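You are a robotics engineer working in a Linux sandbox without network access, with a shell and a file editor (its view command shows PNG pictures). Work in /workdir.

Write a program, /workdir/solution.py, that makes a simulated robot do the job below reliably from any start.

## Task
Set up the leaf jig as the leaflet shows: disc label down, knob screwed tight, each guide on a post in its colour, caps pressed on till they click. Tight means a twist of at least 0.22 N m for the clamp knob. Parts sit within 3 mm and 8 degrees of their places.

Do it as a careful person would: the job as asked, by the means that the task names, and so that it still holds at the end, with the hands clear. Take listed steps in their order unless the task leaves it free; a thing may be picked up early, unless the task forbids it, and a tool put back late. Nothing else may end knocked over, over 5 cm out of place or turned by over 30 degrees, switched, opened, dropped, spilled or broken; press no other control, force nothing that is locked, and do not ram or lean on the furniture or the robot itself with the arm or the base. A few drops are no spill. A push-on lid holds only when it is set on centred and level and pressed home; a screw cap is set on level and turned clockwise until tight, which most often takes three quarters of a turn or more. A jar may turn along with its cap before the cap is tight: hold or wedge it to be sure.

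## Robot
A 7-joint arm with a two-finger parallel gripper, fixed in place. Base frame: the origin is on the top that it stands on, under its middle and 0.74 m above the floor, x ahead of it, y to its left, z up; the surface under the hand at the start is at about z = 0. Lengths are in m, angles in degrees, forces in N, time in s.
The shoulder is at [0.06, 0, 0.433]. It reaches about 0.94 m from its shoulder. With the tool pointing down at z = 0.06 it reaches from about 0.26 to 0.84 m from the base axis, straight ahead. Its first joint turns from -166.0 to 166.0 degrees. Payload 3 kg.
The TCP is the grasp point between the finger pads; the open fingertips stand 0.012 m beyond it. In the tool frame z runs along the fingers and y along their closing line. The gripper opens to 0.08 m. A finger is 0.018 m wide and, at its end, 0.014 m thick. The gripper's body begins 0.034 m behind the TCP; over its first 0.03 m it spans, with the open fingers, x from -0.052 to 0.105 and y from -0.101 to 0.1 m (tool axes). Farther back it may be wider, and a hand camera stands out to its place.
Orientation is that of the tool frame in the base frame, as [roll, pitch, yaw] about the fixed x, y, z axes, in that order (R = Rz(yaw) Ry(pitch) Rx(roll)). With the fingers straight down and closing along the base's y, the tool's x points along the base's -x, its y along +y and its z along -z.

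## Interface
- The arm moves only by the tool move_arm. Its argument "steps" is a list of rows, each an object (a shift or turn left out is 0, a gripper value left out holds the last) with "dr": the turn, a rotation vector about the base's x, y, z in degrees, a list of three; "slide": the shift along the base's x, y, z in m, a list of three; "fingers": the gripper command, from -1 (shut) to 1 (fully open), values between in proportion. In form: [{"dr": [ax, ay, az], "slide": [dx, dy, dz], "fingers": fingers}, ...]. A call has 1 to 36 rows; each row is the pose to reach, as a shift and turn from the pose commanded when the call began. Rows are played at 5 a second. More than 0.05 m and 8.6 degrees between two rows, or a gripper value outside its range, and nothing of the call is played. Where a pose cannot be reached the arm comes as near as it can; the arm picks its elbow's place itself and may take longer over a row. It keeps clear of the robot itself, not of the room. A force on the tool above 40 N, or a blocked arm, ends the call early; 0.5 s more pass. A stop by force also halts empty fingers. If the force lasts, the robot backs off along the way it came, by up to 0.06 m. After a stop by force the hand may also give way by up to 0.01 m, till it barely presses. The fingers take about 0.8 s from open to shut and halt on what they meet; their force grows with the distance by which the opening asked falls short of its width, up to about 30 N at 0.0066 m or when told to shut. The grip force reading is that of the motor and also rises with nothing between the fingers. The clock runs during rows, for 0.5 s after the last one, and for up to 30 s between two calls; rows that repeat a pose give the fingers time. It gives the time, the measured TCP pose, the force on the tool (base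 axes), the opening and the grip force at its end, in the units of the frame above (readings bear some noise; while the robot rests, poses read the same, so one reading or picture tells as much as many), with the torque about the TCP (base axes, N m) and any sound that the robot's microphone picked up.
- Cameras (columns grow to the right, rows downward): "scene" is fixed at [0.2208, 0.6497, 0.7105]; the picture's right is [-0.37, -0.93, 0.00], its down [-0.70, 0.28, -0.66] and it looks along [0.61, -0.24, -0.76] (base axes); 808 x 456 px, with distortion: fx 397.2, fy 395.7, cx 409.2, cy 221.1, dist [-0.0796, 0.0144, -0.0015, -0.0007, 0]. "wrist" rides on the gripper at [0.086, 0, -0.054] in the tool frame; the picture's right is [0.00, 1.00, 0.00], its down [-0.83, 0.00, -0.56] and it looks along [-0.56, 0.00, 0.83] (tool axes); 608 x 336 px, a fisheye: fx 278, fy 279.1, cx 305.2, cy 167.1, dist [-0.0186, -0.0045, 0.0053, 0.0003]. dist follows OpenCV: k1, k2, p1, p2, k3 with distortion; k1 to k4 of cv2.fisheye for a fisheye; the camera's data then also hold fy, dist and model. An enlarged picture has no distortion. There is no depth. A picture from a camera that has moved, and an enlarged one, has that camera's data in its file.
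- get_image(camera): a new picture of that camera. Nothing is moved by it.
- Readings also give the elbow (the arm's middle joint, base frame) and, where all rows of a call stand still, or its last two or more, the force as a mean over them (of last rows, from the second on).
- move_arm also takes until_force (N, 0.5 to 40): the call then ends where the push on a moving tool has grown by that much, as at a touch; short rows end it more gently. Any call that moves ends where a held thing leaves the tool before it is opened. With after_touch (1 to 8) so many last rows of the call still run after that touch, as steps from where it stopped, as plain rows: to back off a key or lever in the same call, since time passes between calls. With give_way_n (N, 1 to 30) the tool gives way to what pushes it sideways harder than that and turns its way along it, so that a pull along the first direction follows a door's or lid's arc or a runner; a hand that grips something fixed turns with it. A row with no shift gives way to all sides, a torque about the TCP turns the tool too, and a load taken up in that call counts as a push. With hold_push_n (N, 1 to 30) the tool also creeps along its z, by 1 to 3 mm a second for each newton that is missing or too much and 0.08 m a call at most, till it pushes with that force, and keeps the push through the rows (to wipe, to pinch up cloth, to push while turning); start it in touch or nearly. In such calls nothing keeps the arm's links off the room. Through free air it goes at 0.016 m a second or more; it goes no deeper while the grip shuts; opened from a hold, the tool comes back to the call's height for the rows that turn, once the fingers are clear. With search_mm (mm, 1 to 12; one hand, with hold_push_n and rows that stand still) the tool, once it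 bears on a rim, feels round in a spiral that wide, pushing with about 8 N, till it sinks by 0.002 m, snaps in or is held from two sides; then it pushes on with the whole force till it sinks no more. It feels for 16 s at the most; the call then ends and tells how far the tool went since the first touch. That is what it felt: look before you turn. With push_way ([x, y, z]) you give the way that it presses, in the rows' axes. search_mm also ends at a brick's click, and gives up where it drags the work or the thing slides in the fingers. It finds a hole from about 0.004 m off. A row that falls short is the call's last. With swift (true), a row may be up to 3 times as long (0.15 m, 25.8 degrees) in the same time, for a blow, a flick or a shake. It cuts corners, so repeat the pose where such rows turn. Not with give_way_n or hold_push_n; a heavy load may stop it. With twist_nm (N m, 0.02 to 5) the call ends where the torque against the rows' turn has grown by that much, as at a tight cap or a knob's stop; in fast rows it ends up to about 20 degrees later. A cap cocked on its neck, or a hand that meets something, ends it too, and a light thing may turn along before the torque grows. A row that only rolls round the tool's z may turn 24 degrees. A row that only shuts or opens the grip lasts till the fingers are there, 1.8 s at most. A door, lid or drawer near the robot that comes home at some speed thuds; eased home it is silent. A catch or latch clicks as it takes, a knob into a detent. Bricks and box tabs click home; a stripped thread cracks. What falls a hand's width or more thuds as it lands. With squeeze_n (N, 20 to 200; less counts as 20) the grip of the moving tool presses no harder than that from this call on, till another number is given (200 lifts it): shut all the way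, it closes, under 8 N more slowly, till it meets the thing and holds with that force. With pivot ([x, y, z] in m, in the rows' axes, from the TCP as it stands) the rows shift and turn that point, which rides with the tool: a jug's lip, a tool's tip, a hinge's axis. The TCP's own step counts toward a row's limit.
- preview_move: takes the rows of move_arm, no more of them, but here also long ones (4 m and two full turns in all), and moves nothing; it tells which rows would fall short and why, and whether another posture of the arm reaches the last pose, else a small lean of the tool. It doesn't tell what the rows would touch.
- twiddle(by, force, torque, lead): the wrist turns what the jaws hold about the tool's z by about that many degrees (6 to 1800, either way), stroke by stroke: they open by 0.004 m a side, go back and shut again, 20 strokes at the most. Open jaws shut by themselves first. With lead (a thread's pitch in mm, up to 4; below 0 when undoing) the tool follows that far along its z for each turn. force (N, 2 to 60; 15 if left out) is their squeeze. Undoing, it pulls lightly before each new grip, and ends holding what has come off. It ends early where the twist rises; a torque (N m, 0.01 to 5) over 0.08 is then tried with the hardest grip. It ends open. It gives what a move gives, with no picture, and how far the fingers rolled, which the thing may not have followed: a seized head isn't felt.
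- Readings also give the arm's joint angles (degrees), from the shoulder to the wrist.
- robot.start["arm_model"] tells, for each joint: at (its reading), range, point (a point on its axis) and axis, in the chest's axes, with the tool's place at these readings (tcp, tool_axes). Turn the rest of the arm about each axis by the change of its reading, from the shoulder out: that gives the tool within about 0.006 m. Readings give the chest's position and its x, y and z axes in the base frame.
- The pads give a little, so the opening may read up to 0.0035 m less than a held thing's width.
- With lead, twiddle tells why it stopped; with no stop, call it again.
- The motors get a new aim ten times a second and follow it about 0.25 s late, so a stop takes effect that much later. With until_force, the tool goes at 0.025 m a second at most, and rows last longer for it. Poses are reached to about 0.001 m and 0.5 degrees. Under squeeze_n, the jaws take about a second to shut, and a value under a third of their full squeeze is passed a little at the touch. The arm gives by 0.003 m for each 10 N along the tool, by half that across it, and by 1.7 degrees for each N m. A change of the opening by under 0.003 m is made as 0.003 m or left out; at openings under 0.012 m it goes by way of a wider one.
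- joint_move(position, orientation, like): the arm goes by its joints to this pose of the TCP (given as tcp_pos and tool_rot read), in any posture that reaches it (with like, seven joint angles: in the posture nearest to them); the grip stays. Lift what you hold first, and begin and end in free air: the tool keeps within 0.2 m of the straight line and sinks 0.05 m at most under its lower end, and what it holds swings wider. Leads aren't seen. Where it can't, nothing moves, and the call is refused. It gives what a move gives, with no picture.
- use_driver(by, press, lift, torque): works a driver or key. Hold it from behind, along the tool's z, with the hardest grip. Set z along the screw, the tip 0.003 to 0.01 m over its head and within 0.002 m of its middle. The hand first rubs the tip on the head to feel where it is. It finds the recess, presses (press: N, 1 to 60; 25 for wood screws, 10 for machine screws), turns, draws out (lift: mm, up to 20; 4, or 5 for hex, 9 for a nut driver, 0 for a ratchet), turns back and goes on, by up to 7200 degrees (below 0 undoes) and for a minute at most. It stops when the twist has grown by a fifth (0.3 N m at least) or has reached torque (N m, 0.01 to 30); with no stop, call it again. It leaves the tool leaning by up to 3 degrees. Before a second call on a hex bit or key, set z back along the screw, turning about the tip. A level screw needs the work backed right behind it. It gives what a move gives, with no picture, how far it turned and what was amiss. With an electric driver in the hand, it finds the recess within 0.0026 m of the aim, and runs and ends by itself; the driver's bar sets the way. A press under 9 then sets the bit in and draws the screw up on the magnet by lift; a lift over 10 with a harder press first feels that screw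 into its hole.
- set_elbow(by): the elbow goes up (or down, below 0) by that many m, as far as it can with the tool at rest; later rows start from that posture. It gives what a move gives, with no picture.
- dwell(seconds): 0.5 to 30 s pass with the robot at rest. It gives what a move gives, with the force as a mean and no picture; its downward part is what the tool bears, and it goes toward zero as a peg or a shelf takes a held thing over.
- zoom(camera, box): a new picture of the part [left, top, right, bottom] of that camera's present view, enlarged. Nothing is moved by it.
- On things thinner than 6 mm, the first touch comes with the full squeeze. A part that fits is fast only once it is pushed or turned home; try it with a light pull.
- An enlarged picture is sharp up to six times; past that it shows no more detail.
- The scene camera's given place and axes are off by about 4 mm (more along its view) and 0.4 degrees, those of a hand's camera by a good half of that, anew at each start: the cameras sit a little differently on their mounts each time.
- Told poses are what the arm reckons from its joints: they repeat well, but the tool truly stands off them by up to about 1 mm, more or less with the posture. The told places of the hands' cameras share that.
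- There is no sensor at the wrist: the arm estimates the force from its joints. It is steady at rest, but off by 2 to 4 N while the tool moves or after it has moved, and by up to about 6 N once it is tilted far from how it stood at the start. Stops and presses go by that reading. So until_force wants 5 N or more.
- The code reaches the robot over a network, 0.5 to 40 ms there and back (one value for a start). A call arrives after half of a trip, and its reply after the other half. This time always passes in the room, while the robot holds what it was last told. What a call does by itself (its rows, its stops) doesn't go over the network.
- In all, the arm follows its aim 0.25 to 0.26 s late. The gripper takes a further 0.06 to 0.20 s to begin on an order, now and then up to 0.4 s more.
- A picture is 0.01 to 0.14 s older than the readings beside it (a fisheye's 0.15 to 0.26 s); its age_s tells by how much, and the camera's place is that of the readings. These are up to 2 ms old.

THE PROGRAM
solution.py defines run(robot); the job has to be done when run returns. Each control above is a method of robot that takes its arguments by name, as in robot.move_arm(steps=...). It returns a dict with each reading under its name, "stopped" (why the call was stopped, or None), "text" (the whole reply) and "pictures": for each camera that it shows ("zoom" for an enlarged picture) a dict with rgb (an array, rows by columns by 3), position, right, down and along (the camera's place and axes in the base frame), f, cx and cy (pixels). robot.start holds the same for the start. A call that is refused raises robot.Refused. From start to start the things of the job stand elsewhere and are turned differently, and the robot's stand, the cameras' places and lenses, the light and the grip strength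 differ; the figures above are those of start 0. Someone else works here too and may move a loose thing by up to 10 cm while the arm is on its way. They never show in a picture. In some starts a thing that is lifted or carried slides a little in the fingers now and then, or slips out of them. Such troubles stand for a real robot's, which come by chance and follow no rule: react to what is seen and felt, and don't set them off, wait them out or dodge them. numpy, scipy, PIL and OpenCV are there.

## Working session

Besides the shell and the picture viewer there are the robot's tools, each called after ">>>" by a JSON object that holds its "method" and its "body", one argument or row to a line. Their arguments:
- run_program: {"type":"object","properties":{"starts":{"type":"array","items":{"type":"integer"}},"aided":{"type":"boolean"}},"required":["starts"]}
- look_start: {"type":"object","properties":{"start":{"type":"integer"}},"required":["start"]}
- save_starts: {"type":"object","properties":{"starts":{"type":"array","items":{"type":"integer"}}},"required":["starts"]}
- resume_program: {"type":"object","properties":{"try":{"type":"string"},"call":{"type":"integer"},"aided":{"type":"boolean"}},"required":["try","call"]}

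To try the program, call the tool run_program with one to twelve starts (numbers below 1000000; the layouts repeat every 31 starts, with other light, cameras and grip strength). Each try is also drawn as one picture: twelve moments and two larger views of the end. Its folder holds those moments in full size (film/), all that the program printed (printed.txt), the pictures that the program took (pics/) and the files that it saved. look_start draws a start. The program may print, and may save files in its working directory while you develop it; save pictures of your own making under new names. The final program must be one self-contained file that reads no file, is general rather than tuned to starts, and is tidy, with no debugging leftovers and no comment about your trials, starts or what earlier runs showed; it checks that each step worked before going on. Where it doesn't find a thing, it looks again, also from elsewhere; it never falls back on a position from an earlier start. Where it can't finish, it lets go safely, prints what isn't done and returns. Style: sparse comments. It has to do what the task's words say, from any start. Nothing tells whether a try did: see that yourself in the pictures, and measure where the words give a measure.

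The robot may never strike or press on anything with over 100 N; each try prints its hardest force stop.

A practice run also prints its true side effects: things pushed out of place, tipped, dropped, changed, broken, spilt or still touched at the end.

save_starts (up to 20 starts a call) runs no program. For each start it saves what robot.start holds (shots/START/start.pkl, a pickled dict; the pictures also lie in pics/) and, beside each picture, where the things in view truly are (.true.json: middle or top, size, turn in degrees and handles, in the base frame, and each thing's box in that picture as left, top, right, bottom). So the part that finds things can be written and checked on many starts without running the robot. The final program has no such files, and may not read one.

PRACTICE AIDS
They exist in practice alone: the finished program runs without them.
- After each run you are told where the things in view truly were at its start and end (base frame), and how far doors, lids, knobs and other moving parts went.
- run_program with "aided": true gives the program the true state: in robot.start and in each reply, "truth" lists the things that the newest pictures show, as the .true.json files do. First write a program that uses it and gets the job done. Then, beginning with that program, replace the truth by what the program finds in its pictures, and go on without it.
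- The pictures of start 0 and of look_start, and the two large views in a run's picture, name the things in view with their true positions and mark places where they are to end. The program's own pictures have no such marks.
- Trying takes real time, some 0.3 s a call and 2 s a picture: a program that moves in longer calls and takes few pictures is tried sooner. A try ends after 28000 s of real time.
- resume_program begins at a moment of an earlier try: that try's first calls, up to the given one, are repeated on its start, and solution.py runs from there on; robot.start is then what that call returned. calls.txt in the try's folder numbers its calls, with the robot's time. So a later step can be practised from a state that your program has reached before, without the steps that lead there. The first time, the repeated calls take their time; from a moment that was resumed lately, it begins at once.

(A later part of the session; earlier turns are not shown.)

```bash
cd /workdir; cat src/30_sight.py
```

```text
# ---------------------------------------------------------------- pictures

class Eye:
    """What all pictures of the wrist camera share: its place on the hand and its colour cast."""

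    def __init__(self, start):
        picture = start["pictures"]["wrist"]
        axes = Rotation.from_matrix(np.column_stack([picture[k] for k in ("right", "down", "along")])).as_matrix()
        self.mount = tool_pose(start).inverse @ Pose(vec(*picture["position"]), axes)
        self.cast = vec(0, 0)

    def balance(self, views):
        """Takes the colour cast from the green table top."""
        hues = np.vstack([chroma(view.smooth).reshape(-1, 2) for view in views])
        green = (hues[:, 0] < -0.09) & (norm(hues - TABLE_HUE) < 0.2)
        if green.any():
            self.cast = np.median(hues[green], axis=0) - TABLE_HUE


TABLE_HUE = vec(-0.18, -0.16)
LEAD_LEVEL = 17 * MM


def chroma(rgb):
    return np.log((rgb[..., ::2] + 4) / (rgb[..., 1:2] + 4))


def disk(radius):
    size = 2 * max(0, round(radius)) + 1
    return cv2.getStructuringElement(cv2.MORPH_ELLIPSE, (size, size))


def morph(mask, operation, radius):
    return cv2.morphologyEx(mask.astype(np.uint8), operation, disk(radius)) > 0


class View:
    """One picture, with the pose of the hand that took it and what that hand hid."""

    def __init__(self, picture, eye, hand, carried):
        self.rgb, self.eye, self.hand, self.carried = np.asarray(picture["rgb"]), eye, hand, carried
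        self.size = np.array(self.rgb.shape[1::-1])
        self.focal = vec(picture["f"], picture.get("fy", picture["f"]))
        self.middle = vec(picture["cx"], picture["cy"])
        self.bend = np.append(1, picture["dist"])[::-1] if picture.get("model") == "fisheye" else None

    @property
    def camera(self):
        return self.hand @ self.eye.mount

    @property
    def smooth(self):
        return cv2.GaussianBlur(self.rgb.astype(np.float32), (0, 0), np.clip(self.focal[0] / 700, 0.7, 2))

    def radius(self, theta):
        return np.tan(theta) if self.bend is None else theta * np.polyval(self.bend, theta ** 2)

    def project(self, local):
        aside = np.maximum(norm(local[..., :2]), 1e-9)
        theta = np.minimum(np.arctan2(aside, local[..., 2]), 1.5)
        return self.middle + self.focal * local[..., :2] * (self.radius(theta) / aside)[..., None]

    def pixels(self, points):
        return self.project(self.camera.inverse @ points)

    def rays(self, pixels):
        offset, thetas = (pixels - self.middle) / self.focal, np.linspace(0, 1.45, 3000)
        theta = np.interp(norm(offset), self.radius(thetas), thetas)[..., None]
        return np.concatenate([unit(offset) * np.sin(theta), np.cos(theta)], axis=-1) @ self.camera.R.T

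    def scale(self, point):
        """Pixels to a metre at that point."""
        return self.focal[0] / norm(point - self.camera.p)

    def inside(self, pixels, margin=0):
        return ((pixels >= margin) & (pixels <= self.size - 1 - margin)).all(-1)

    def sample(self, image, points, outside=0):
        pixels = self.pixels(points)
        u, v = np.moveaxis(np.clip(pixels.round().astype(int), 0, self.size - 1), -1, 0)
        return np.where(self.inside(pixels), image[v, u], outside)

    def silhouette(self, scene, grow=4):
        columns, rows = -(-self.size // 3)
        pixels = np.dstack(np.meshgrid(np.arange(columns), np.arange(rows))).reshape(-1, 2) * 3.0 + 1
        hit = first_hit(scene, self.camera.p, self.rays(pixels))[1].reshape(rows, columns) >= 0
        return morph(hit.repeat(3, 0).repeat(3, 1)[:self.size[1], :self.size[0]], cv2.MORPH_DILATE, grow)

    @cached_property
    def open(self):
        """The pixels that show the room."""
        shown = ~self.silhouette(self.carried, self.focal[0] / 45)
        if self.bend is not None:
            shown &= norm(np.dstack(np.meshgrid(*map(np.arange, self.size))) - self.middle) < self.size[0] / 2 - 6
        return shown

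    @cached_property
    def masks(self):
        rgb = self.smooth
        u, v = np.moveaxis(chroma(rgb) - self.eye.cast.astype(np.float32), -1, 0)
        green = (u < -0.095) & (u > -0.45) & (np.abs(v + 0.16) < 0.2)
        wood = (u > 0.14) & (u < 0.5) & (v < -0.22) & (v > -0.7) & (v < -0.8 * u)
        lit = np.where(wood, rgb[..., 1] / 1.25, rgb[..., 1])[(green | wood) & self.open]
        light = rgb.max(-1) / (np.median(lit) if len(lit) else 80)
        green &= light > 0.12
        neutral = np.hypot(u - 0.04, v + 0.07) < 0.16
        masks = {"green": green, "wood": wood & (light > 0.62), "white": neutral & (light > 0.9),
                 "red": (u > 0.6) & (u + v > 0.45), "blue": (v - u > 0.7) & (v > 0.25), "bluish": v - u > 0.1,
                 "brass": (v < -0.75) & (u > 0.1) & (u + v < -0.3),
                 "black": (light < 0.66) & (np.hypot(u - 0.06, v + 0.1) < 0.3) & ~green}
        return {paint: mask & self.open for paint, mask in masks.items()}

    @cached_property
    def floor(self):
        """Per pixel the height of the bare table or board that it shows, infinite where it shows anything else."""
        seam = self.focal[0] / 200
        bare = morph(self.masks["green"] | self.masks["wood"], cv2.MORPH_CLOSE, seam)
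        _, labels, stats, _ = cv2.connectedComponentsWithStats(morph(bare, cv2.MORPH_OPEN, seam).astype(np.uint8))
        bare &= (labels > 0) & (stats[labels, cv2.CC_STAT_AREA] > 1500)
        table = morph(self.masks["green"], cv2.MORPH_OPEN, seam)
        return np.where(bare, np.where(table, 0, BOARD), np.inf).astype(np.float32)

    def shows_bare(self, place, half):
        """Whether there is only table or board to be seen within half (mm) of a place."""
        spread = np.linspace(-half, half, 9)
        return np.isfinite(self.sample(self.floor, flat(place) + grid(spread, spread, [BOARD / MM]), np.inf)).all()

    def blobs(self, kind, fixed):
        """Where blobs of a kind's paints lie that the fixed things don't explain, and how much each looks the part."""
        mask = np.any([self.masks[paint] for paint in kind.paints], axis=0)
        alike_fixed = [([solid for solid in shape if solid.paint in kind.paints], pose) for shape, pose in fixed]
        mask = morph(morph(mask, cv2.MORPH_OPEN, 1), cv2.MORPH_CLOSE, 1) & ~self.silhouette(alike_fixed, 3)
        ground = np.maximum(np.isfinite(self.floor), 0.4 * self.silhouette(fixed, 0))
        _, labels, stats, _ = cv2.connectedComponentsWithStats(mask.astype(np.uint8))
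        depth = cv2.distanceTransform(mask.astype(np.uint8), cv2.DIST_L2, 3)
        for k in np.flatnonzero(stats[1:, cv2.CC_STAT_AREA] > 20) + 1:
            blob = labels == k
            ray = self.rays(np.average(np.argwhere(blob)[:, ::-1], axis=0, weights=depth[blob] ** 2))
            if ray[2] > -0.45:
                continue
            place = self.camera.p + ray * (LEAD_LEVEL - self.camera.p[2]) / ray[2]
            usual = kind.area * (self.scale(place) * MM) ** 2
            around = morph(blob, cv2.MORPH_DILATE, 6) & ~morph(blob, cv2.MORPH_DILATE, 3)
            likeness = (np.exp(-2 * np.log(blob.sum() / usual) ** 2) * ground[around].mean() ** 1.5
                        * min(1, 14 * depth[blob].max() ** 2 / usual))
            if likeness > 0.03:
                yield place, likeness * -ray[2]


# ---------------------------------------------------------------- fitting shapes to pictures

TINTS = {
    "red": lambda r, g, b: 2 * (r - g) / (r + g + b + 20),
    "blue": lambda r, g, b: 2 * (b - r) / (r + g + b + 20),
    "brass": lambda r, g, b: 2 * (r - b) / (r + g + b + 20),
    "beige": lambda r, g, b: 6 * (r - b) / (r + g + b + 20),
    "black": lambda r, g, b: -np.log(np.maximum(np.maximum(r, 1.3 * g), b) + 8),
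    "hole": lambda r, g, b: -np.log(r + g + b + 8),
    "white": lambda r, g, b: np.log(np.minimum(np.minimum(r, g), b) + 8),
}
Sighting = namedtuple("Sighting", "view camera shape pose others")
Fit = namedtuple("Fit", "pose score support", defaults=[0])


def visible_outline(shape, pose, others, eye):
    """The parts of a shape's outline that stand against another paint and that nothing hides."""
    spacing = max(solid.radius for solid in shape) / 25
    pieces = [(*solid.contour(pose.inverse @ eye, spacing), k) for k, solid in enumerate(shape) if solid.paint in TINTS]
    points, along, outward = (np.vstack([piece[k] for piece in pieces]) for k in range(3))
    owner = np.concatenate([np.full(len(piece[0]), piece[3]) for piece in pieces])
    scene = [(shape, pose), *others]
    paints = np.array([solid.paint for solids, _ in scene for solid in solids] + ["none"])
    rays = pose @ (points + vec(-0.2, 0.4, 1)[:, None, None] * MM * outward) - eye
    ranges, met = (a.reshape(3, -1) for a in first_hit(scene, eye, rays.reshape(-1, 3)))
    clear = (paints[met[1:]] != paints[owner]) & ((1 - ranges[1:]) * norm(rays[1:]) < 3 * MM)
    keep = (met[0] == owner) & clear.all(0)
    return points[keep], along[keep], outward[keep], paints[owner[keep]]


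class Edges:
    """The edges of a picture that lie within reach (mm) of a shape's outline."""

    def __init__(self, sighting, reach):
        view, camera, shape, pose, others = sighting
        points, along, outward, paints = visible_outline(shape, pose, others, camera.p)
        local = camera.inverse @ pose
        at = view.project(local @ points)
        along, outward = (view.project(local @ (points + 0.1 * MM * way)) - at for way in (along, outward))
        normal = unit(along[:, ::-1] * vec(1, -1))
        scale = 10 * dot(outward, normal)
        normal, scale = normal * np.sign(scale)[:, None], np.abs(scale)
        keep = view.inside(at, 5)
        self.points, self.normal, self.scale, paints, at, along = (
            a[keep] for a in (points, normal, scale, paints, at, unit(along)))
        self.found, self.sharp = at, np.zeros(len(at), bool)
        if len(at):
            self.search(view.rgb.astype(np.float32), along, paints, np.maximum(0.7, reach * self.scale / 14))

    def search(self, rgb, along, paints, step):
        offsets = np.arange(-19, 20)
        spots = self.found[:, None] + (self.normal * step[:, None])[:, None] * offsets[:, None]
        profile = np.mean([cv2.remap(rgb, (spots + side * along[:, None]).astype(np.float32), None, cv2.INTER_LINEAR,
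                                     borderMode=cv2.BORDER_REPLICATE) for side in (-2, -1, 0, 1, 2)], axis=0)
        tint = np.empty(profile.shape[:2])
        for paint in set(paints):
            tint[paints == paint] = TINTS[paint](*np.moveaxis(profile[paints == paint], -1, 0))
        drop, offsets = tint[:, :-6] - tint[:, 6:], offsets[3:-3]
        best = (drop * (1 - 0.6 * (offsets / 16) ** 2)).argmax(1)
        self.sharp = drop[np.arange(len(best)), best] > 0.11
        slope = norm(profile[:, 2:-4] - profile[:, 4:-2])
        peak = np.where(np.abs(offsets - offsets[best, None]) <= 3, slope, 0).argmax(1)
        weight = np.where(np.abs(offsets - offsets[peak, None]) <= 2, slope, 0) ** 2 + 1e-12
        self.found = self.found + self.normal * (step * (weight @ offsets) / weight.sum(1))[:, None]

    def misses(self, sighting):
        at = sighting.view.project((sighting.camera.inverse @ sighting.pose) @ self.points)
        return dot(at - self.found, self.normal) / self.scale


def refine(sightings, slack, reaches):
    """Finds the x, of about the size of slack, that lays the outlines of sightings(x) on the pictures' edges.

    Also gives the share of the outlines that then lies on edges, and by how many points that outweighs the rest.
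    """
    x, slack = np.zeros(len(slack)), vec(*slack)
    for reach in reaches:
        edges = [Edges(sighting, reach) for sighting in sightings(x)]

        def misses(x):
            return np.concatenate([e.misses(sighting) for e, sighting in zip(edges, sightings(x))])

        miss = misses(x)
        J = np.column_stack([(misses(x + 0.01 * way) - miss) / 0.01 for way in np.eye(len(x))])
        trust = np.concatenate([e.sharp * 25 / max(len(e.sharp), 60) for e in edges])
        step, spread = np.zeros(len(x)), max(0.15, reach / 6)
        for width in (4, 2, 1, 1, 1):
            weighted = J.T * trust / ((width * spread) ** 2 + (miss + J @ step) ** 2)
            step = np.linalg.solve(weighted @ J + np.diag(slack ** -2), -weighted @ miss - x / slack ** 2)
        x = x + step
    errors = [np.where(e.sharp, np.abs(e.misses(sighting)) / np.maximum(0.4, 1.2 / e.scale), np.inf)
              for e, sighting in zip(edges, sightings(x))]
    share = np.mean([(error < 1).sum() / max(len(error), 12) for error in errors])
    return x, share, (2 * np.exp(-np.concatenate(errors) ** 2) - 1).sum()


def fit(shape, pose, views, slack, reaches, others=(), axes=np.eye(3)):
    """Refines a pose that may be off by slack: three shifts in mm and three turns in degrees along axes."""
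    middle, cameras = pose @ corners(shape).mean(0), [view.camera for view in views]
    sway = [0.5] * (3 * len(views)) if len(views) > 1 else []

    def sightings(x):
        moved, offsets = pose.nudged(x, middle, axes), x[6:].reshape(-1, 3) if sway else [0]
        return [Sighting(view, camera.shifted(offset * MM), shape, moved, [*others, *view.carried])
                for view, camera, offset in zip(views, cameras, offsets)]

    x, *merits = refine(sightings, [*slack, *sway], reaches)
    return Fit(pose.nudged(x, middle, axes), *merits)


def blob_planes(view, paints, near):
    """The normals of planes through the camera that touch the blob of these paints nearest to a point."""
    scale = view.scale(near)
    mask = np.any([view.masks[paint] for paint in paints], axis=0)
    mask = morph(morph(mask, cv2.MORPH_CLOSE, 0.7 * MM * scale), cv2.MORPH_OPEN, 1.5 * MM * scale)
    contours = cv2.findContours(mask.astype(np.uint8), cv2.RETR_EXTERNAL, cv2.CHAIN_APPROX_NONE)[0]
    depths = [(cv2.pointPolygonTest(c, view.pixels(near).tolist(), True), k) for k, c in enumerate(contours)
              if cv2.contourArea(c) > (10 * MM * scale) ** 2]
    if not depths or max(depths)[0] < -0.025 * scale:
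        return None
    rays = view.rays(contours[max(depths)[1]][:, 0].astype(float))
    axis = unit(rays.mean(0))
    ways = turn(axis, np.arange(0, 360, 15)) @ unit(np.cross(axis, view.camera.R[:, 0]))
    return unit(ways - ((rays / (rays @ axis)[:, None]) @ ways.T).max(0)[:, None] * axis)


ALL_TURNS = Rotation.random(5000, random_state=1).as_matrix().astype(np.float32)


def guesses(kind, views, near):
    """Poses in which the part's hull would touch the rims of its blobs in two views."""
    points, seen = corners(kind.shape), []
    for view in views:
        normals = blob_planes(view, kind.paints, near)
        if normals is not None:
            reach = np.column_stack([(n @ ALL_TURNS @ points.T).max(1) for n in normals])
            seen.append((normals, normals @ view.camera.p - reach))
    found = []
    for a, b in combinations(seen, 2):
        normals, wanted = np.vstack([a[0], b[0]]), np.hstack([a[1], b[1]])
        places = wanted @ np.linalg.pinv(normals).T
        miss = np.abs(places @ normals.T - wanted).mean(1)
        for _ in range(4):
            k = miss.argmin()
            found.append((miss[k], Pose(places[k], Rotation.from_matrix(ALL_TURNS[k]).as_matrix())))
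            miss[alike(kind, ALL_TURNS, ALL_TURNS[k], 40)] = np.inf
    rough = [pose for miss, pose in sorted(found, key=lambda item: item[0]) if miss < 3 * MM]
    poses = []
    for pose in [settled(kind, pose) for pose in rough] + rough[:8]:
        if not any(alike(kind, pose.R, p.R, 15) and norm(pose.p - p.p) < 6 * MM for p in poses):
            poses.append(pose)
    return poses


def settled(kind, pose):
    """The nearest pose that is upright, on its side or upside down."""
    tilt = angle(pose.R[:, 2], Z)
    return pose.turned(turn(np.cross(Z, pose.R[:, 2]), 90 * round(tilt / 90) - tilt), pose @ corners(kind.shape).mean(0))


def alike(kind, A, B, degrees):
    return (angle(A[..., 2], B[:, 2]) < degrees) & (kind.is_round | (angle(A[..., 0], B[:, 0]) < degrees))


def recognise(kind, views, near, others):
    """The pose near a point in which a part of this kind best explains the views."""
    fits = [fit(kind.shape, pose, views, [10] * 3 + [25] * 3, (6, 4, 2.5, 1.5, 1, 0.7), others)
            for pose in guesses(kind, views, near)]
    fits = [f for f in fits if -6 * MM < (f.pose @ corners(kind.shape))[:, 2].min() < 0.055]
    return max(fits, key=lambda f: f.support, default=Fit(None, 0.0))


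def scan(view, probes, yaws, step=4 * MM):
    """The standing pose in which probes (paint, weight, points) best match one picture."""
    pad = int(max(norm(flat(points)).max() for _, _, points in probes) / step) + 2
    count = round(0.9 / step) + 2 * pad
    low = flat(view.camera.p) - flat(vec(1, 1, 1)) * step * count / 2
    cells = low + step * np.dstack([*np.indices((count, count)), np.zeros((count, count))])

    @lru_cache(None)
    def layer(paint, z):
        mask = cv2.dilate(view.masks[paint].astype(np.float32), disk(paint == "bluish"))
        return cv2.GaussianBlur(view.sample(mask, cells + z * Z).astype(np.float32), (0, 0), 0.7)

    best = Fit(None, -np.inf)
    for yaw in yaws:
        total = np.zeros((count - 2 * pad,) * 2, np.float32)
        for paint, weight, points in probes:
            for x, y, z in points @ turn(Z, yaw).T:
                i, j = pad + round(x / step), pad + round(y / step)
                total += weight / len(points) * layer(paint, round(z, 3))[i:i + len(total), j:j + len(total)]
        if total.max() > best.score:
            i, j = np.unravel_index(total.argmax(), total.shape)
            best = Fit(standing(cells[i + pad, j + pad], yaw), total.max())
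    return best


JIG_PROBES = [("red", 0.25, grid([-77, 77], [0], [28, 34])), ("blue", 0.25, grid([0], [-77, 77], [28, 34])),
              ("white", 0.5, np.vstack([grid([-68, 68], [-25, 0, 25], [12]) @ turn(Z, a) for a in (45, -45)])),
              ("white", -0.5, np.vstack([grid([-86, 86], [-50, 0, 50], [12]) @ turn(Z, a) for a in (45, -45)]))]


def label_ring(radius, sides):
    points = IN_RACK @ ring(radius, 0, sides)
    return points[points[:, 2] > 40 * MM]


DISC_PROBES = [("bluish", 0.35, label_ring(56.4, 16)), ("white", 0.4, label_ring(49, 12)),
               ("wood", 0.25, grid([6, 25], [-40, 0, 40], [22])), ("bluish", -0.35, label_ring(47, 12)),
               ("white", -0.15, label_ring(68, 12))]
LEAFLET_PROBES = [("white", 0.5, np.vstack([grid([92], np.linspace(-195, 195, 14), [12]),
                                            grid([75], [-195, 195], [60]), grid([53], [-195, 195], [120])])),
                  ("green", 0.25, grid([112], np.linspace(-195, 195, 14), [0])),
                  ("white", -0.25, grid([112], np.linspace(-195, 195, 14), [0])),
                  ("green", 0.25, grid([90], [-226, 226], [0])), ("white", -0.25, grid([90], [-226, 226], [0]))]


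# ---------------------------------------------------------------- free space

class Relief:
    """For each cell of a map, the height up to which something may stand there."""

    LEVELS = vec(0, 4, 8, 12, 16, 20, 25, 31, 38, 46, 55, 65, 78, 92, 110, 130, 155, 180, 210, 240) * MM

    def __init__(self, middle, half, step):
        count = round(2 * half / step) + 1
        self.low, self.step = flat(middle - half), step
        self.cells = self.low + step * np.dstack([*np.indices((count, count)), np.zeros((count, count))])
        self.height = np.full((count, count), TALL, np.float32)
        self.grown = {}

    def carve(self, view):
        """What a sight line to the bare floor passes through is free."""
        height, near = self.height.copy(), self.distance(view.camera.p) < 2 * view.camera.p[2]
        for z in self.LEVELS[self.LEVELS < view.camera.p[2]]:
            todo = near & (height > z + 1e-6)
            free = view.sample(view.floor, self.cells[todo] + z * Z, np.inf) <= z + 1e-6
            height[todo] = np.where(free, z, height[todo])
        self.set(height)

    def distance(self, point):
        return norm(self.cells - flat(point))

    def set(self, height):
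        self.height, self.grown = height.astype(np.float32), {}

    def surface(self, scene):
        """The height of a scene's upper side in each cell, NaN where it has none."""
        top, eye = np.full(self.height.shape, np.nan), flat(scene[0][1].p) + 20 * Z
        near = self.distance(eye) < max(norm(flat(pose @ corners(shape) - eye)).max() for shape, pose in scene)
        ranges = first_hit(scene, eye, self.cells[near] - eye)[0]
        top[near] = np.where(np.isfinite(ranges), eye[2] * (1 - ranges), np.nan)
        return top

    def stamp(self, scene):
        top = self.surface(scene)
        self.set(np.where(np.isnan(top), self.height, top))

    def index(self, points):
        index = np.clip(np.rint((points - self.low)[..., :2] / self.step).astype(int), 0, len(self.height) - 1)
        return index[..., 0], index[..., 1]

    def holds(self, points):
        index = (points - self.low)[..., :2] / self.step
        return ((index >= 0) & (index <= len(self.height) - 1)).all(-1)

    def gap(self, points, margin):
        """How high each point is above all that stands within margin of it."""
        if margin not in self.grown:
            self.grown[margin] = cv2.dilate(self.height, disk(margin / self.step))
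        return points[..., 2] - self.grown[margin][self.index(points)]
```

```bash
cd /workdir; cat src/40_arm.py src/50_room.py
```

```text
# ---------------------------------------------------------------- the arm

Held = namedtuple("Held", "kind pose width")


class Arm:
    """Moves and pictures, with track kept of the commanded pose and of the part in the hand."""

    def __init__(self, robot):
        self.robot, self.eye, self.held = robot, Eye(robot.start), None
        self.note(robot.start)

    def note(self, reply, goal=None):
        """Takes in a reply and tells whether the tool got to the goal."""
        self.reply, self.pose, self.width = reply, tool_pose(reply), reply["width"]
        self.joints = vec(*reply["joint angles"])
        arrived = (goal is not None and not reply["stopped"] and norm(goal.p - self.pose.p) < 1.5 * MM
                   and norm(goal.turn_to(self.pose)) < 1.5)
        self.aim = goal if arrived else self.pose
        return arrived

    def line(self, goal, step=0.03, **options):
        shift, spin = goal.p - self.aim.p, self.aim.turn_to(goal)
        count = int(min(35, max(norm(shift) / step, norm(spin) / 6) + 1))
        shares = [*np.arange(1, count + 1) / count, 1]
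        rows = [{"slide": (shift * share).tolist(), "dr": (spin * share).tolist()} for share in shares]
        return self.note(self.robot.move_arm(steps=rows, **options), goal)

    def expect(self, goal):
        if self.reply["stopped"] or norm(goal.p - self.pose.p) > 5 * MM or norm(goal.turn_to(self.pose)) > 4:
            raise Trouble(f"the arm didn't get there ({self.reply['stopped'] or 'it fell short'})")

    def go(self, goal, step=0.03, **options):
        if norm(goal.p - self.aim.p) > 0.1 * MM or norm(goal.turn_to(self.aim)) > 0.1:
            if not self.line(goal, step, **options) and not self.reply["stopped"]:
                self.line(goal, step, **options)
            self.expect(goal)

    def feel(self, goal):
        """Goes slowly, and stops at a touch."""
        return self.line(goal, 4 * MM, until_force=7)

    def rise(self, by, step=0.015):
        self.go(self.aim.shifted(by * Z), step)

    def jump(self, goal, posture):
        orientation = Rotation.from_matrix(goal.R).as_euler("xyz", degrees=True)
        self.note(self.robot.joint_move(position=goal.p.tolist(), orientation=orientation.tolist(),
                                        like=posture.tolist()), goal)
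        self.expect(goal)

    def reaches(self, goal):
        rows = [{"slide": (goal.p - self.aim.p).tolist(), "dr": self.aim.turn_to(goal).tolist()}]
        return not self.robot.preview_move(steps=rows).get("would fall short")

    def fingers(self, *widths):
        rows = [{"fingers": float(np.clip(width / 0.04 - 1, -1, 1))} for width in widths]
        self.note(self.robot.move_arm(steps=rows), self.aim)

    def press(self, force, **options):
        """Pushes straight down, eases off again, and tells whether something clicked."""
        self.note(self.robot.move_arm(steps=[{}] * 3, hold_push_n=force, push_way=[0, 0, -1], **options))
        clicked, push = self.clicked, self.reply["ft_force"][2]
        if push > 10:
            self.note(self.robot.move_arm(steps=[{"slide": [0, 0, 0.25 * MM * push]}] * 2))
        return clicked

    @property
    def clicked(self):
        return any(sound in str(self.reply.get("heard")) for sound in ("snap", "click"))

    @property
    def lost_hold(self):
        return self.held is not None and abs(self.width - self.held.width) > 6 * MM

    @property
    def load(self):
        return norm(vec(*self.reply["ft_force"]))

    @property
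    def carried(self):
        hand = [(hand_shape(round(self.width / MM)), self.pose)]
        return hand + [(self.held.kind.shape, self.pose @ self.held.pose)] if self.held else hand

    @property
    def outline(self):
        """Points on the hand and on what it holds, in the tool's frame."""
        load = [self.held.pose @ corners(self.held.kind.shape)[::3]] if self.held else []
        return np.vstack([HAND_POINTS, finger_points(self.width), *load])

    def rest(self):
        self.note(self.robot.dwell(seconds=0.5), self.aim)

    def wide(self):
        self.rest()
        return View(self.robot.get_image(camera="wrist")["pictures"]["wrist"], self.eye, self.pose, self.carried)

    def zoom(self, point, half):
        lens = View(self.robot.start["pictures"]["wrist"], self.eye, self.pose, [])
        reach = int(min(half * lens.scale(point), lens.size[1] / 2 - 1))
        middle = np.clip(lens.pixels(point), reach, lens.size - reach).astype(int)
        self.rest()
        reply = self.robot.zoom(camera="wrist", box=[*(middle - reach).tolist(), *(middle + reach).tolist()])
        return View(reply["pictures"]["zoom"], self.eye, self.pose, self.carried)


# ---------------------------------------------------------------- the room

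OVERHEAD, ASLANT, LOW = -34, 0, 18
HOVER = 45 * MM


def hover(plan):
    return plan.pose.shifted(-HOVER * plan.way)


def poses_of(poses):
    return np.array([pose.p for pose in poses]), np.array([pose.R for pose in poses])


class Room:
    """What is known of the table, and the ways in which the arm gets about over it and looks at it."""

    LEVELS = (0.1, 0.12, 0.145, 0.18, 0.22, 0.28, 0.34, 0.42)

    def __init__(self, arm, chain):
        self.arm, self.chain, self.random = arm, chain, np.random.default_rng(0)
        self.carved, self.relief = (Relief(vec(0.35, 0.3, 0), 0.75, 5 * MM) for _ in range(2))
        self.table = self.jig = self.rack = self.leaflet = None
        self.disc_in_rack = False
        self.seated, self.doubts, self.leads = [], [], {kind.name: [] for kind in LOOSE_KINDS}

    @property
    def fixed(self):
        return [(JIG, self.jig)] + [(seat.kind.shape, self.jig @ seat.pose) for seat in self.seated]

    def known_scenes(self):
        scenes = [self.fixed] if self.jig else []
        scenes += [[(LEAFLET, self.leaflet)]] if self.leaflet else []
        scenes += [[(RACK, self.rack)]] if self.rack else []
        return scenes + [[(LABEL, self.rack @ IN_RACK)]] if self.disc_in_rack else scenes

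    def redraw(self):
        """Only the leaflet is tall. Off the table there is air near the robot, and farther out there may be a wall."""
        height = self.carved.height
        if self.leaflet:
            aside = box_distance(self.leaflet.inverse @ self.carved.cells, *bounds(LEAFLET)) > 0.06
            height = np.where(aside, np.minimum(height, CLUTTER), height)
        height = np.where(morph(self.table, cv2.MORPH_DILATE, 11), height, 1)
        height[~morph(self.table, cv2.MORPH_ERODE, 2) & (self.carved.distance(0 * X) < 0.66)] = 0
        self.relief.set(np.where(box_distance(self.relief.cells, *STAND) == 0, STAND[1][2], height))
        for scene in self.known_scenes():
            self.relief.stamp(scene)

    def headroom(self, points, p, R, margin):
        return self.relief.gap(carry(p, R, points), margin).min(1)

    def arm_headroom(self, postures):
        centres, radii = self.chain.spheres(postures)
        return self.relief.gap(centres[:, :, None] + radii[:, None, None] * BALL, 0.02).min((1, 2))

    def postures(self, poses):
        """A posture for each tool pose, and a cost that also counts the room and the way there."""
        postures, cost = self.chain.solve(poses)
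        gap = self.arm_headroom(postures)
        cost += np.abs(postures - self.arm.joints).mean(1) / 150 + np.maximum(0, 1 - gap / 0.03)
        return postures, np.where(gap > 0.005, cost, np.inf)

    def easiest(self, plans):
        """The plan that costs least when the arm's posture is counted too, and that posture at its hover."""
        plans, best = sorted(plans, key=lambda plan: plan.cost), (np.inf, None, None)
        while plans and plans[0].cost + 1 < best[0]:
            batch, plans = plans[:40], plans[40:]
            postures, cost = self.postures([plan.pose for plan in batch])
            postures, reached = self.chain.descend(postures, *poses_of([hover(plan) for plan in batch]), 10)
            cost = np.where(reached & (self.chain.clearance(postures) > 0.01), cost, np.inf) + [p.cost for p in batch]
            best = min(best, (cost.min(), batch[cost.argmin()], postures[cost.argmin()]), key=lambda item: item[0])
        return best[1:]

    def routes(self, goal, posture):
        """Ways up, across by the joints and down again, the low and direct ones first."""
        chain, detours = self.chain, np.vstack([0.05 * Z, 0.12 * towards(np.arange(0, 360, 60))])
        ends, rising = [self.arm.aim, goal], np.ones(2, bool)
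        stops = chain.descend(np.array([self.arm.joints, posture]), *poses_of(ends), 12)[0]
        least = np.minimum(0.02, chain.clearance(stops) - 2 * MM)
        for level in self.LEVELS:
            lifted = [end.shifted(max(0, level - end.p[2]) * Z) for end in ends]
            raised, reached = chain.descend(stops, *poses_of(lifted), 12)
            rising &= reached & (chain.clearance(raised) > least)
            ends = [up if rises else end for end, up, rises in zip(ends, lifted, rising)]
            stops = np.where(rising[:, None], raised, stops)
            yield level, ends, stops
            for between in (stops.mean(0), *stops):
                vias = np.tile(between, (len(detours), 1))
                p, R = chain.forward(vias)[:2]
                vias, reached = chain.descend(vias, p + detours + max(0, level - p[0, 2]) * Z, R, 12)
                yield from ((level, ends, [stops[0], via, stops[1]]) for via in vias[reached])

    def leeway(self, stops):
        path, outline = np.linspace(stops[:-1], stops[1:], 40).reshape(-1, 7), self.arm.outline
        (p, R), own = self.chain.forward(path)[:2], self.chain.clearance(path)
        return min(self.headroom(outline, p, R, 0.02).min(), self.arm_headroom(path).min(),
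                   carry(p, R, outline)[..., 2].min() - 0.045, own.min() + 0.01 - min(0, own[0]))

    def swing(self, goal, posture):
        """Goes by the joints; if the robot refuses that, the tool is led along the same way."""
        arm = self.arm
        try:
            arm.jump(goal, posture)
        except arm.robot.Refused:
            for pose in [*self.chain.poses(np.linspace(arm.joints, posture, 6))[1:-1], goal]:
                arm.go(pose)

    def try_travel(self, goal, posture):
        """Goes by a route that is both clear and low; stays and says so if there is none."""
        arm, best, route = self.arm, -np.inf, None
        for level, ends, stops in self.routes(goal, posture):
            price = level * (0.12 if arm.held else 0.03) + len(stops) * 2 * MM
            if 0.02 - price > best:
                gap = self.leeway(stops)
                if gap > 0 and min(gap, 0.02) - price > best:
                    best, route = min(gap, 0.02) - price, (ends, stops)
            elif len(stops) == 2:
                break
        if route is None:
            return False
        ends, stops = route
        path = np.vstack([np.linspace(a, b, 2 + int(np.abs(b - a).max() / 90))[1:] for a, b in zip(stops, stops[1:])])
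        arm.go(ends[0])
        for pose, via in zip([*self.chain.poses(path)[:-1], ends[1]], path):
            self.swing(pose, via)
        arm.go(goal, **({"until_force": 12} if goal.p[2] < CLUTTER else {}))
        return True

    def travel(self, goal, posture):
        if not self.try_travel(goal, posture):
            raise Trouble("there is no clear way")

    def visit(self, point, leans, facing=None):
        """Takes the camera to one viewpoint on a point for each lean, from sides that differ."""
        mount, yaws = self.arm.eye.mount, np.arange(0, 360, 30) + self.random.uniform(0, 30)
        options = np.array(list(product(yaws, set(leans), (0.25, 0.33, 0.42))))
        R = tool_down(options[:, 0], options[:, 1])
        ways = -R @ mount.R[:, 2]
        p = point + ways * options[:, 2:] - R @ mount.p
        poses, sight = [Pose(*pair) for pair in zip(p, R)], point + ways[:, None] * np.linspace(0.035, 0.2, 24)[:, None]
        postures, cost = self.postures(poses)
        cost += 4 * options[:, 2] + (self.relief.gap(sight, 0) < 0).sum(1)
        cost[(self.headroom(self.arm.outline, p, R, 0.03) < 0.03) | (p[:, 2] < 0.15)] = np.inf
        if facing is not None:
            cost[ways @ facing < 0.3] = np.inf
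        for lean in leans:
            wish = cost + 4 * (options[:, 1] != lean)
            best = next((k for k in np.argsort(wish)[:5]
                         if np.isfinite(wish[k]) and self.try_travel(poses[k], postures[k])), None)
            if best is None:
                raise Trouble("there is no room to look")
            yield
            cost += 5 * np.maximum(0, 1 - angle(ways, ways[best]) / 65) ** 2

    def unwind(self):
        """Frees the arm from the mast: outwards, on past it, upright, and down again at the front."""
        arm = self.arm
        arm.go(arm.aim.shifted(0.2 * unit(flat(arm.aim.p - self.chain.shoulder))))
        past = arm.joints + vec(55, 0, 0, 0, 0, 0, 0)
        upright = vec(past[0], 0, past[2], 40, *past[4:])
        for stop in (past, upright, vec(45, 0, 0, 40, 0, 50, 0), vec(45, -20, 0, 130, 0, 50, 0)):
            path = np.linspace(arm.joints, stop, 4)[1:]
            for pose, posture in zip(self.chain.poses(path), path):
                arm.jump(pose, posture)

    def survey(self):
        """Pictures of the whole table, taken from above all that may stand on it."""
        arm, views, level, self.doubts = self.arm, [], 0.34, []
        if self.chain.hooks_mast(arm.joints):
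            self.unwind()
        arm.go(arm.aim.shifted(max(0, level - arm.aim.p[2]) * Z))
        bearings = np.arange(-30, 101, 26) + (0 if self.table is None else self.random.uniform(-10, 10))
        for side in (-1, 1):
            poses = [Pose(flat(self.chain.shoulder) + 0.43 * towards(bearing) + level * Z,
                          tool_down(bearing + 105 * side, -12)) for bearing in bearings[::-side]]
            for pose, posture, cost in zip(poses, *self.chain.solve(poses)):
                if np.isfinite(cost) and self.try_travel(pose, posture):
                    views.append(arm.wide())
        if not views:
            raise Trouble("there is no way to look over the table")
        arm.eye.balance(views)
        self.carved.set(np.full(self.carved.height.shape, TALL))
        for view in views:
            self.carved.carve(view)
        green = np.argwhere(morph(self.carved.height == 0, cv2.MORPH_OPEN, 4))[:, ::-1].astype(np.int32)
        if len(green) < 100:
            raise Trouble("the table wasn't seen")
        self.table = cv2.fillConvexPoly(np.zeros(self.carved.height.shape, np.uint8), cv2.convexHull(green), 1) > 0
        self.redraw()
        return views

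    def on_table(self, point, margin=0.0):
        around = flat(point) + margin * towards(np.arange(0, 360, 45))
        return self.table[self.relief.index(around)].all() and box_distance(around, *STAND).min() > 0

    def gather_leads(self, view):
        for kind in LOOSE_KINDS:
            self.leads[kind.name] = [lead for lead in self.leads[kind.name] if not view.shows_bare(lead[0], 14)]
            self.leads[kind.name] += [lead for lead in view.blobs(kind, self.fixed) if self.on_table(lead[0])]

    def glance(self):
        view = self.arm.wide()
        self.carved.carve(view)
        self.gather_leads(view)
        self.redraw()
        return view

    def forget(self, point, radius):
        """Gives up what was known of the free space near a point, for new views to carve it."""
        near = self.carved.distance(point) < radius
        self.carved.set(np.where(near, np.maximum(self.carved.height, 0.055), self.carved.height))

    def best_lead(self, kind):
        """The likeliest place of a loose part of that kind, or None."""
        if not self.leads[kind.name]:
            return None
        places, likeness = (np.array(column) for column in zip(*self.leads[kind.name]))
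        votes = likeness * np.minimum((norm(places[:, None] - places) < 0.018).sum(1), 3)
        for name, place in self.doubts:
            votes[(name == kind.name) & (norm(flat(places - place)) < 0.025)] *= 0.1
        return places[votes.argmax()] if votes.max() > 0.08 else None

    def lead_near(self, kind, point):
        """The likeliest place of such a part within a hand's width of a point, else that point."""
        near = [(likeness - 15 * norm(place - point), k) for k, (place, likeness) in enumerate(self.leads[kind.name])]
        return self.leads[kind.name][max(near)[1]][0] if near and max(near)[0] > -0.2 else point

    def suspect(self, kind, place):
        self.leads[kind.name].append((vec(*place[:2], LEAD_LEVEL), 4.0))

    def drop_leads(self, point):
        for name, leads in self.leads.items():
            self.leads[name] = [lead for lead in leads if norm(flat(lead[0] - point)) > 0.035]

    def find_leaflet(self, views):
        guess = max((scan(view, LEAFLET_PROBES, range(0, 360, 4), 8 * MM) for view in views), key=lambda f: f.score)
        front = guess.pose @ (0.09 * X)
        near = sorted(views, key=lambda view: angle(view.camera.R[:, 2], front - view.camera.p))[:4]
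        found = fit(LEAFLET, guess.pose, near, [15, 15, 0.1, 0.01, 0.01, 5], (16, 10, 6, 3))
        self.leaflet = found.pose if guess.score > 0.7 else None
        self.redraw()

    def hunches(self, views, probes, yaws):
        """Up to three places on the table that match the probes, with the view that showed each."""
        found = []
        for guess, view in sorted(((scan(view, probes, yaws), view) for view in views), key=lambda g: -g[0].score):
            if self.on_table(guess.pose.p) and all(norm(guess.pose.p - pose.p) > 0.04 for pose, _ in found):
                found.append((guess.pose, view))
        return found[:3]

    def find_jig(self, views):
        """Finds the jig, and by it the camera's true place on the hand."""
        eye = self.arm.eye
        for pose, _ in self.hunches(views, JIG_PROBES, range(0, 180, 6)):
            middle, mount = pose.p + 0.025 * Z, eye.mount
            close = [self.arm.zoom(middle, 0.12) for _ in self.visit(middle, [OVERHEAD] + [ASLANT] * 4 + [LOW])]
            pose = fit(JIG, pose, close, [10, 10, 0.01, 0.01, 0.01, 10], (10, 6, 4)).pose

            def sightings(x):
                return [Sighting(view, view.hand @ mount.nudged(x, mount.p), JIG, pose.nudged(x[6:], pose.p),
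                                 view.carried) for view in close]

            x, score, _ = refine(sightings, [2, 2, 2, 0.3, 0.3, 0.3, 5, 5, 0.3, 0.01, 0.01, 3], (6, 4, 2, 1, 0.7))
            if score > 0.5:
                eye.mount, self.jig = mount.nudged(x, mount.p), pose.nudged(x[6:], pose.p)
                return self.redraw()
        raise Trouble("the jig wasn't found")

    def follow_jig(self, views):
        """Lays the jig on new views, and gives how far it turns out to have moved."""
        def refit(pose):
            return fit(JIG, pose, views, [5, 5, 0.01, 0.01, 0.01, 4], (7, 4, 2, 1, 0.7), self.fixed[1:])

        found = refit(self.jig)
        if found.score < 0.5:
            yaw = heading(self.jig.R[:, 0])
            found = refit(scan(self.arm.wide(), JIG_PROBES, yaw + np.arange(-88, 90, 4)).pose)
        if found.score < 0.5:
            raise Trouble("the jig is out of sight")
        moved = norm(found.pose @ (POST_RADIUS * X) - self.jig @ (POST_RADIUS * X))
        self.jig = found.pose
        self.redraw()
        return moved

    def fit_rack(self, pose, views):
        found = fit(LABEL, pose @ IN_RACK, views, [6, 8, 1.5, 0.01, 2, 8], (10, 6, 3, 2, 1), [(RACK, pose)], pose.R)
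        return Fit(found.pose @ IN_RACK.inverse, found.score)

    def find_disc(self, views):
        """Finds the disc in its rack, with x out of the label."""
        for pose, view in self.hunches(views, DISC_PROBES, range(0, 360, 8)):
            if (view.camera.p - pose.p) @ pose.R[:, 0] < 0:
                pose = pose.turned(turn(Z, 180), pose.p)
            middle = pose @ IN_RACK.p
            close = []
            for _ in self.visit(middle, [ASLANT, LOW, ASLANT], pose.R[:, 0]):
                self.glance()
                close.append(self.arm.zoom(middle, 0.09))
            found = self.fit_rack(pose, close)
            if found.score > 0.5:
                self.rack, self.disc_in_rack = found.pose, True
                return self.redraw()
        raise Trouble("the disc wasn't found in its rack")

    def free_spots(self, near):
        """Places on the bare table with room all round, the best first."""
        room = ndimage.distance_transform_edt(self.table & (self.relief.height == 0)) * self.relief.step
        cost = (np.maximum(0, 0.11 - room) * 12 + self.relief.distance(near)
                + 3 * np.abs(self.relief.distance(self.chain.shoulder) - 0.5))
        cost, spots = np.where(room > 0.05, cost, np.inf), []
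        while len(spots) < 4 and np.isfinite(cost.min()):
            spots.append(self.relief.cells.reshape(-1, 3)[cost.argmin()])
            cost[self.relief.distance(spots[-1]) < 0.06] = np.inf
        return spots
```

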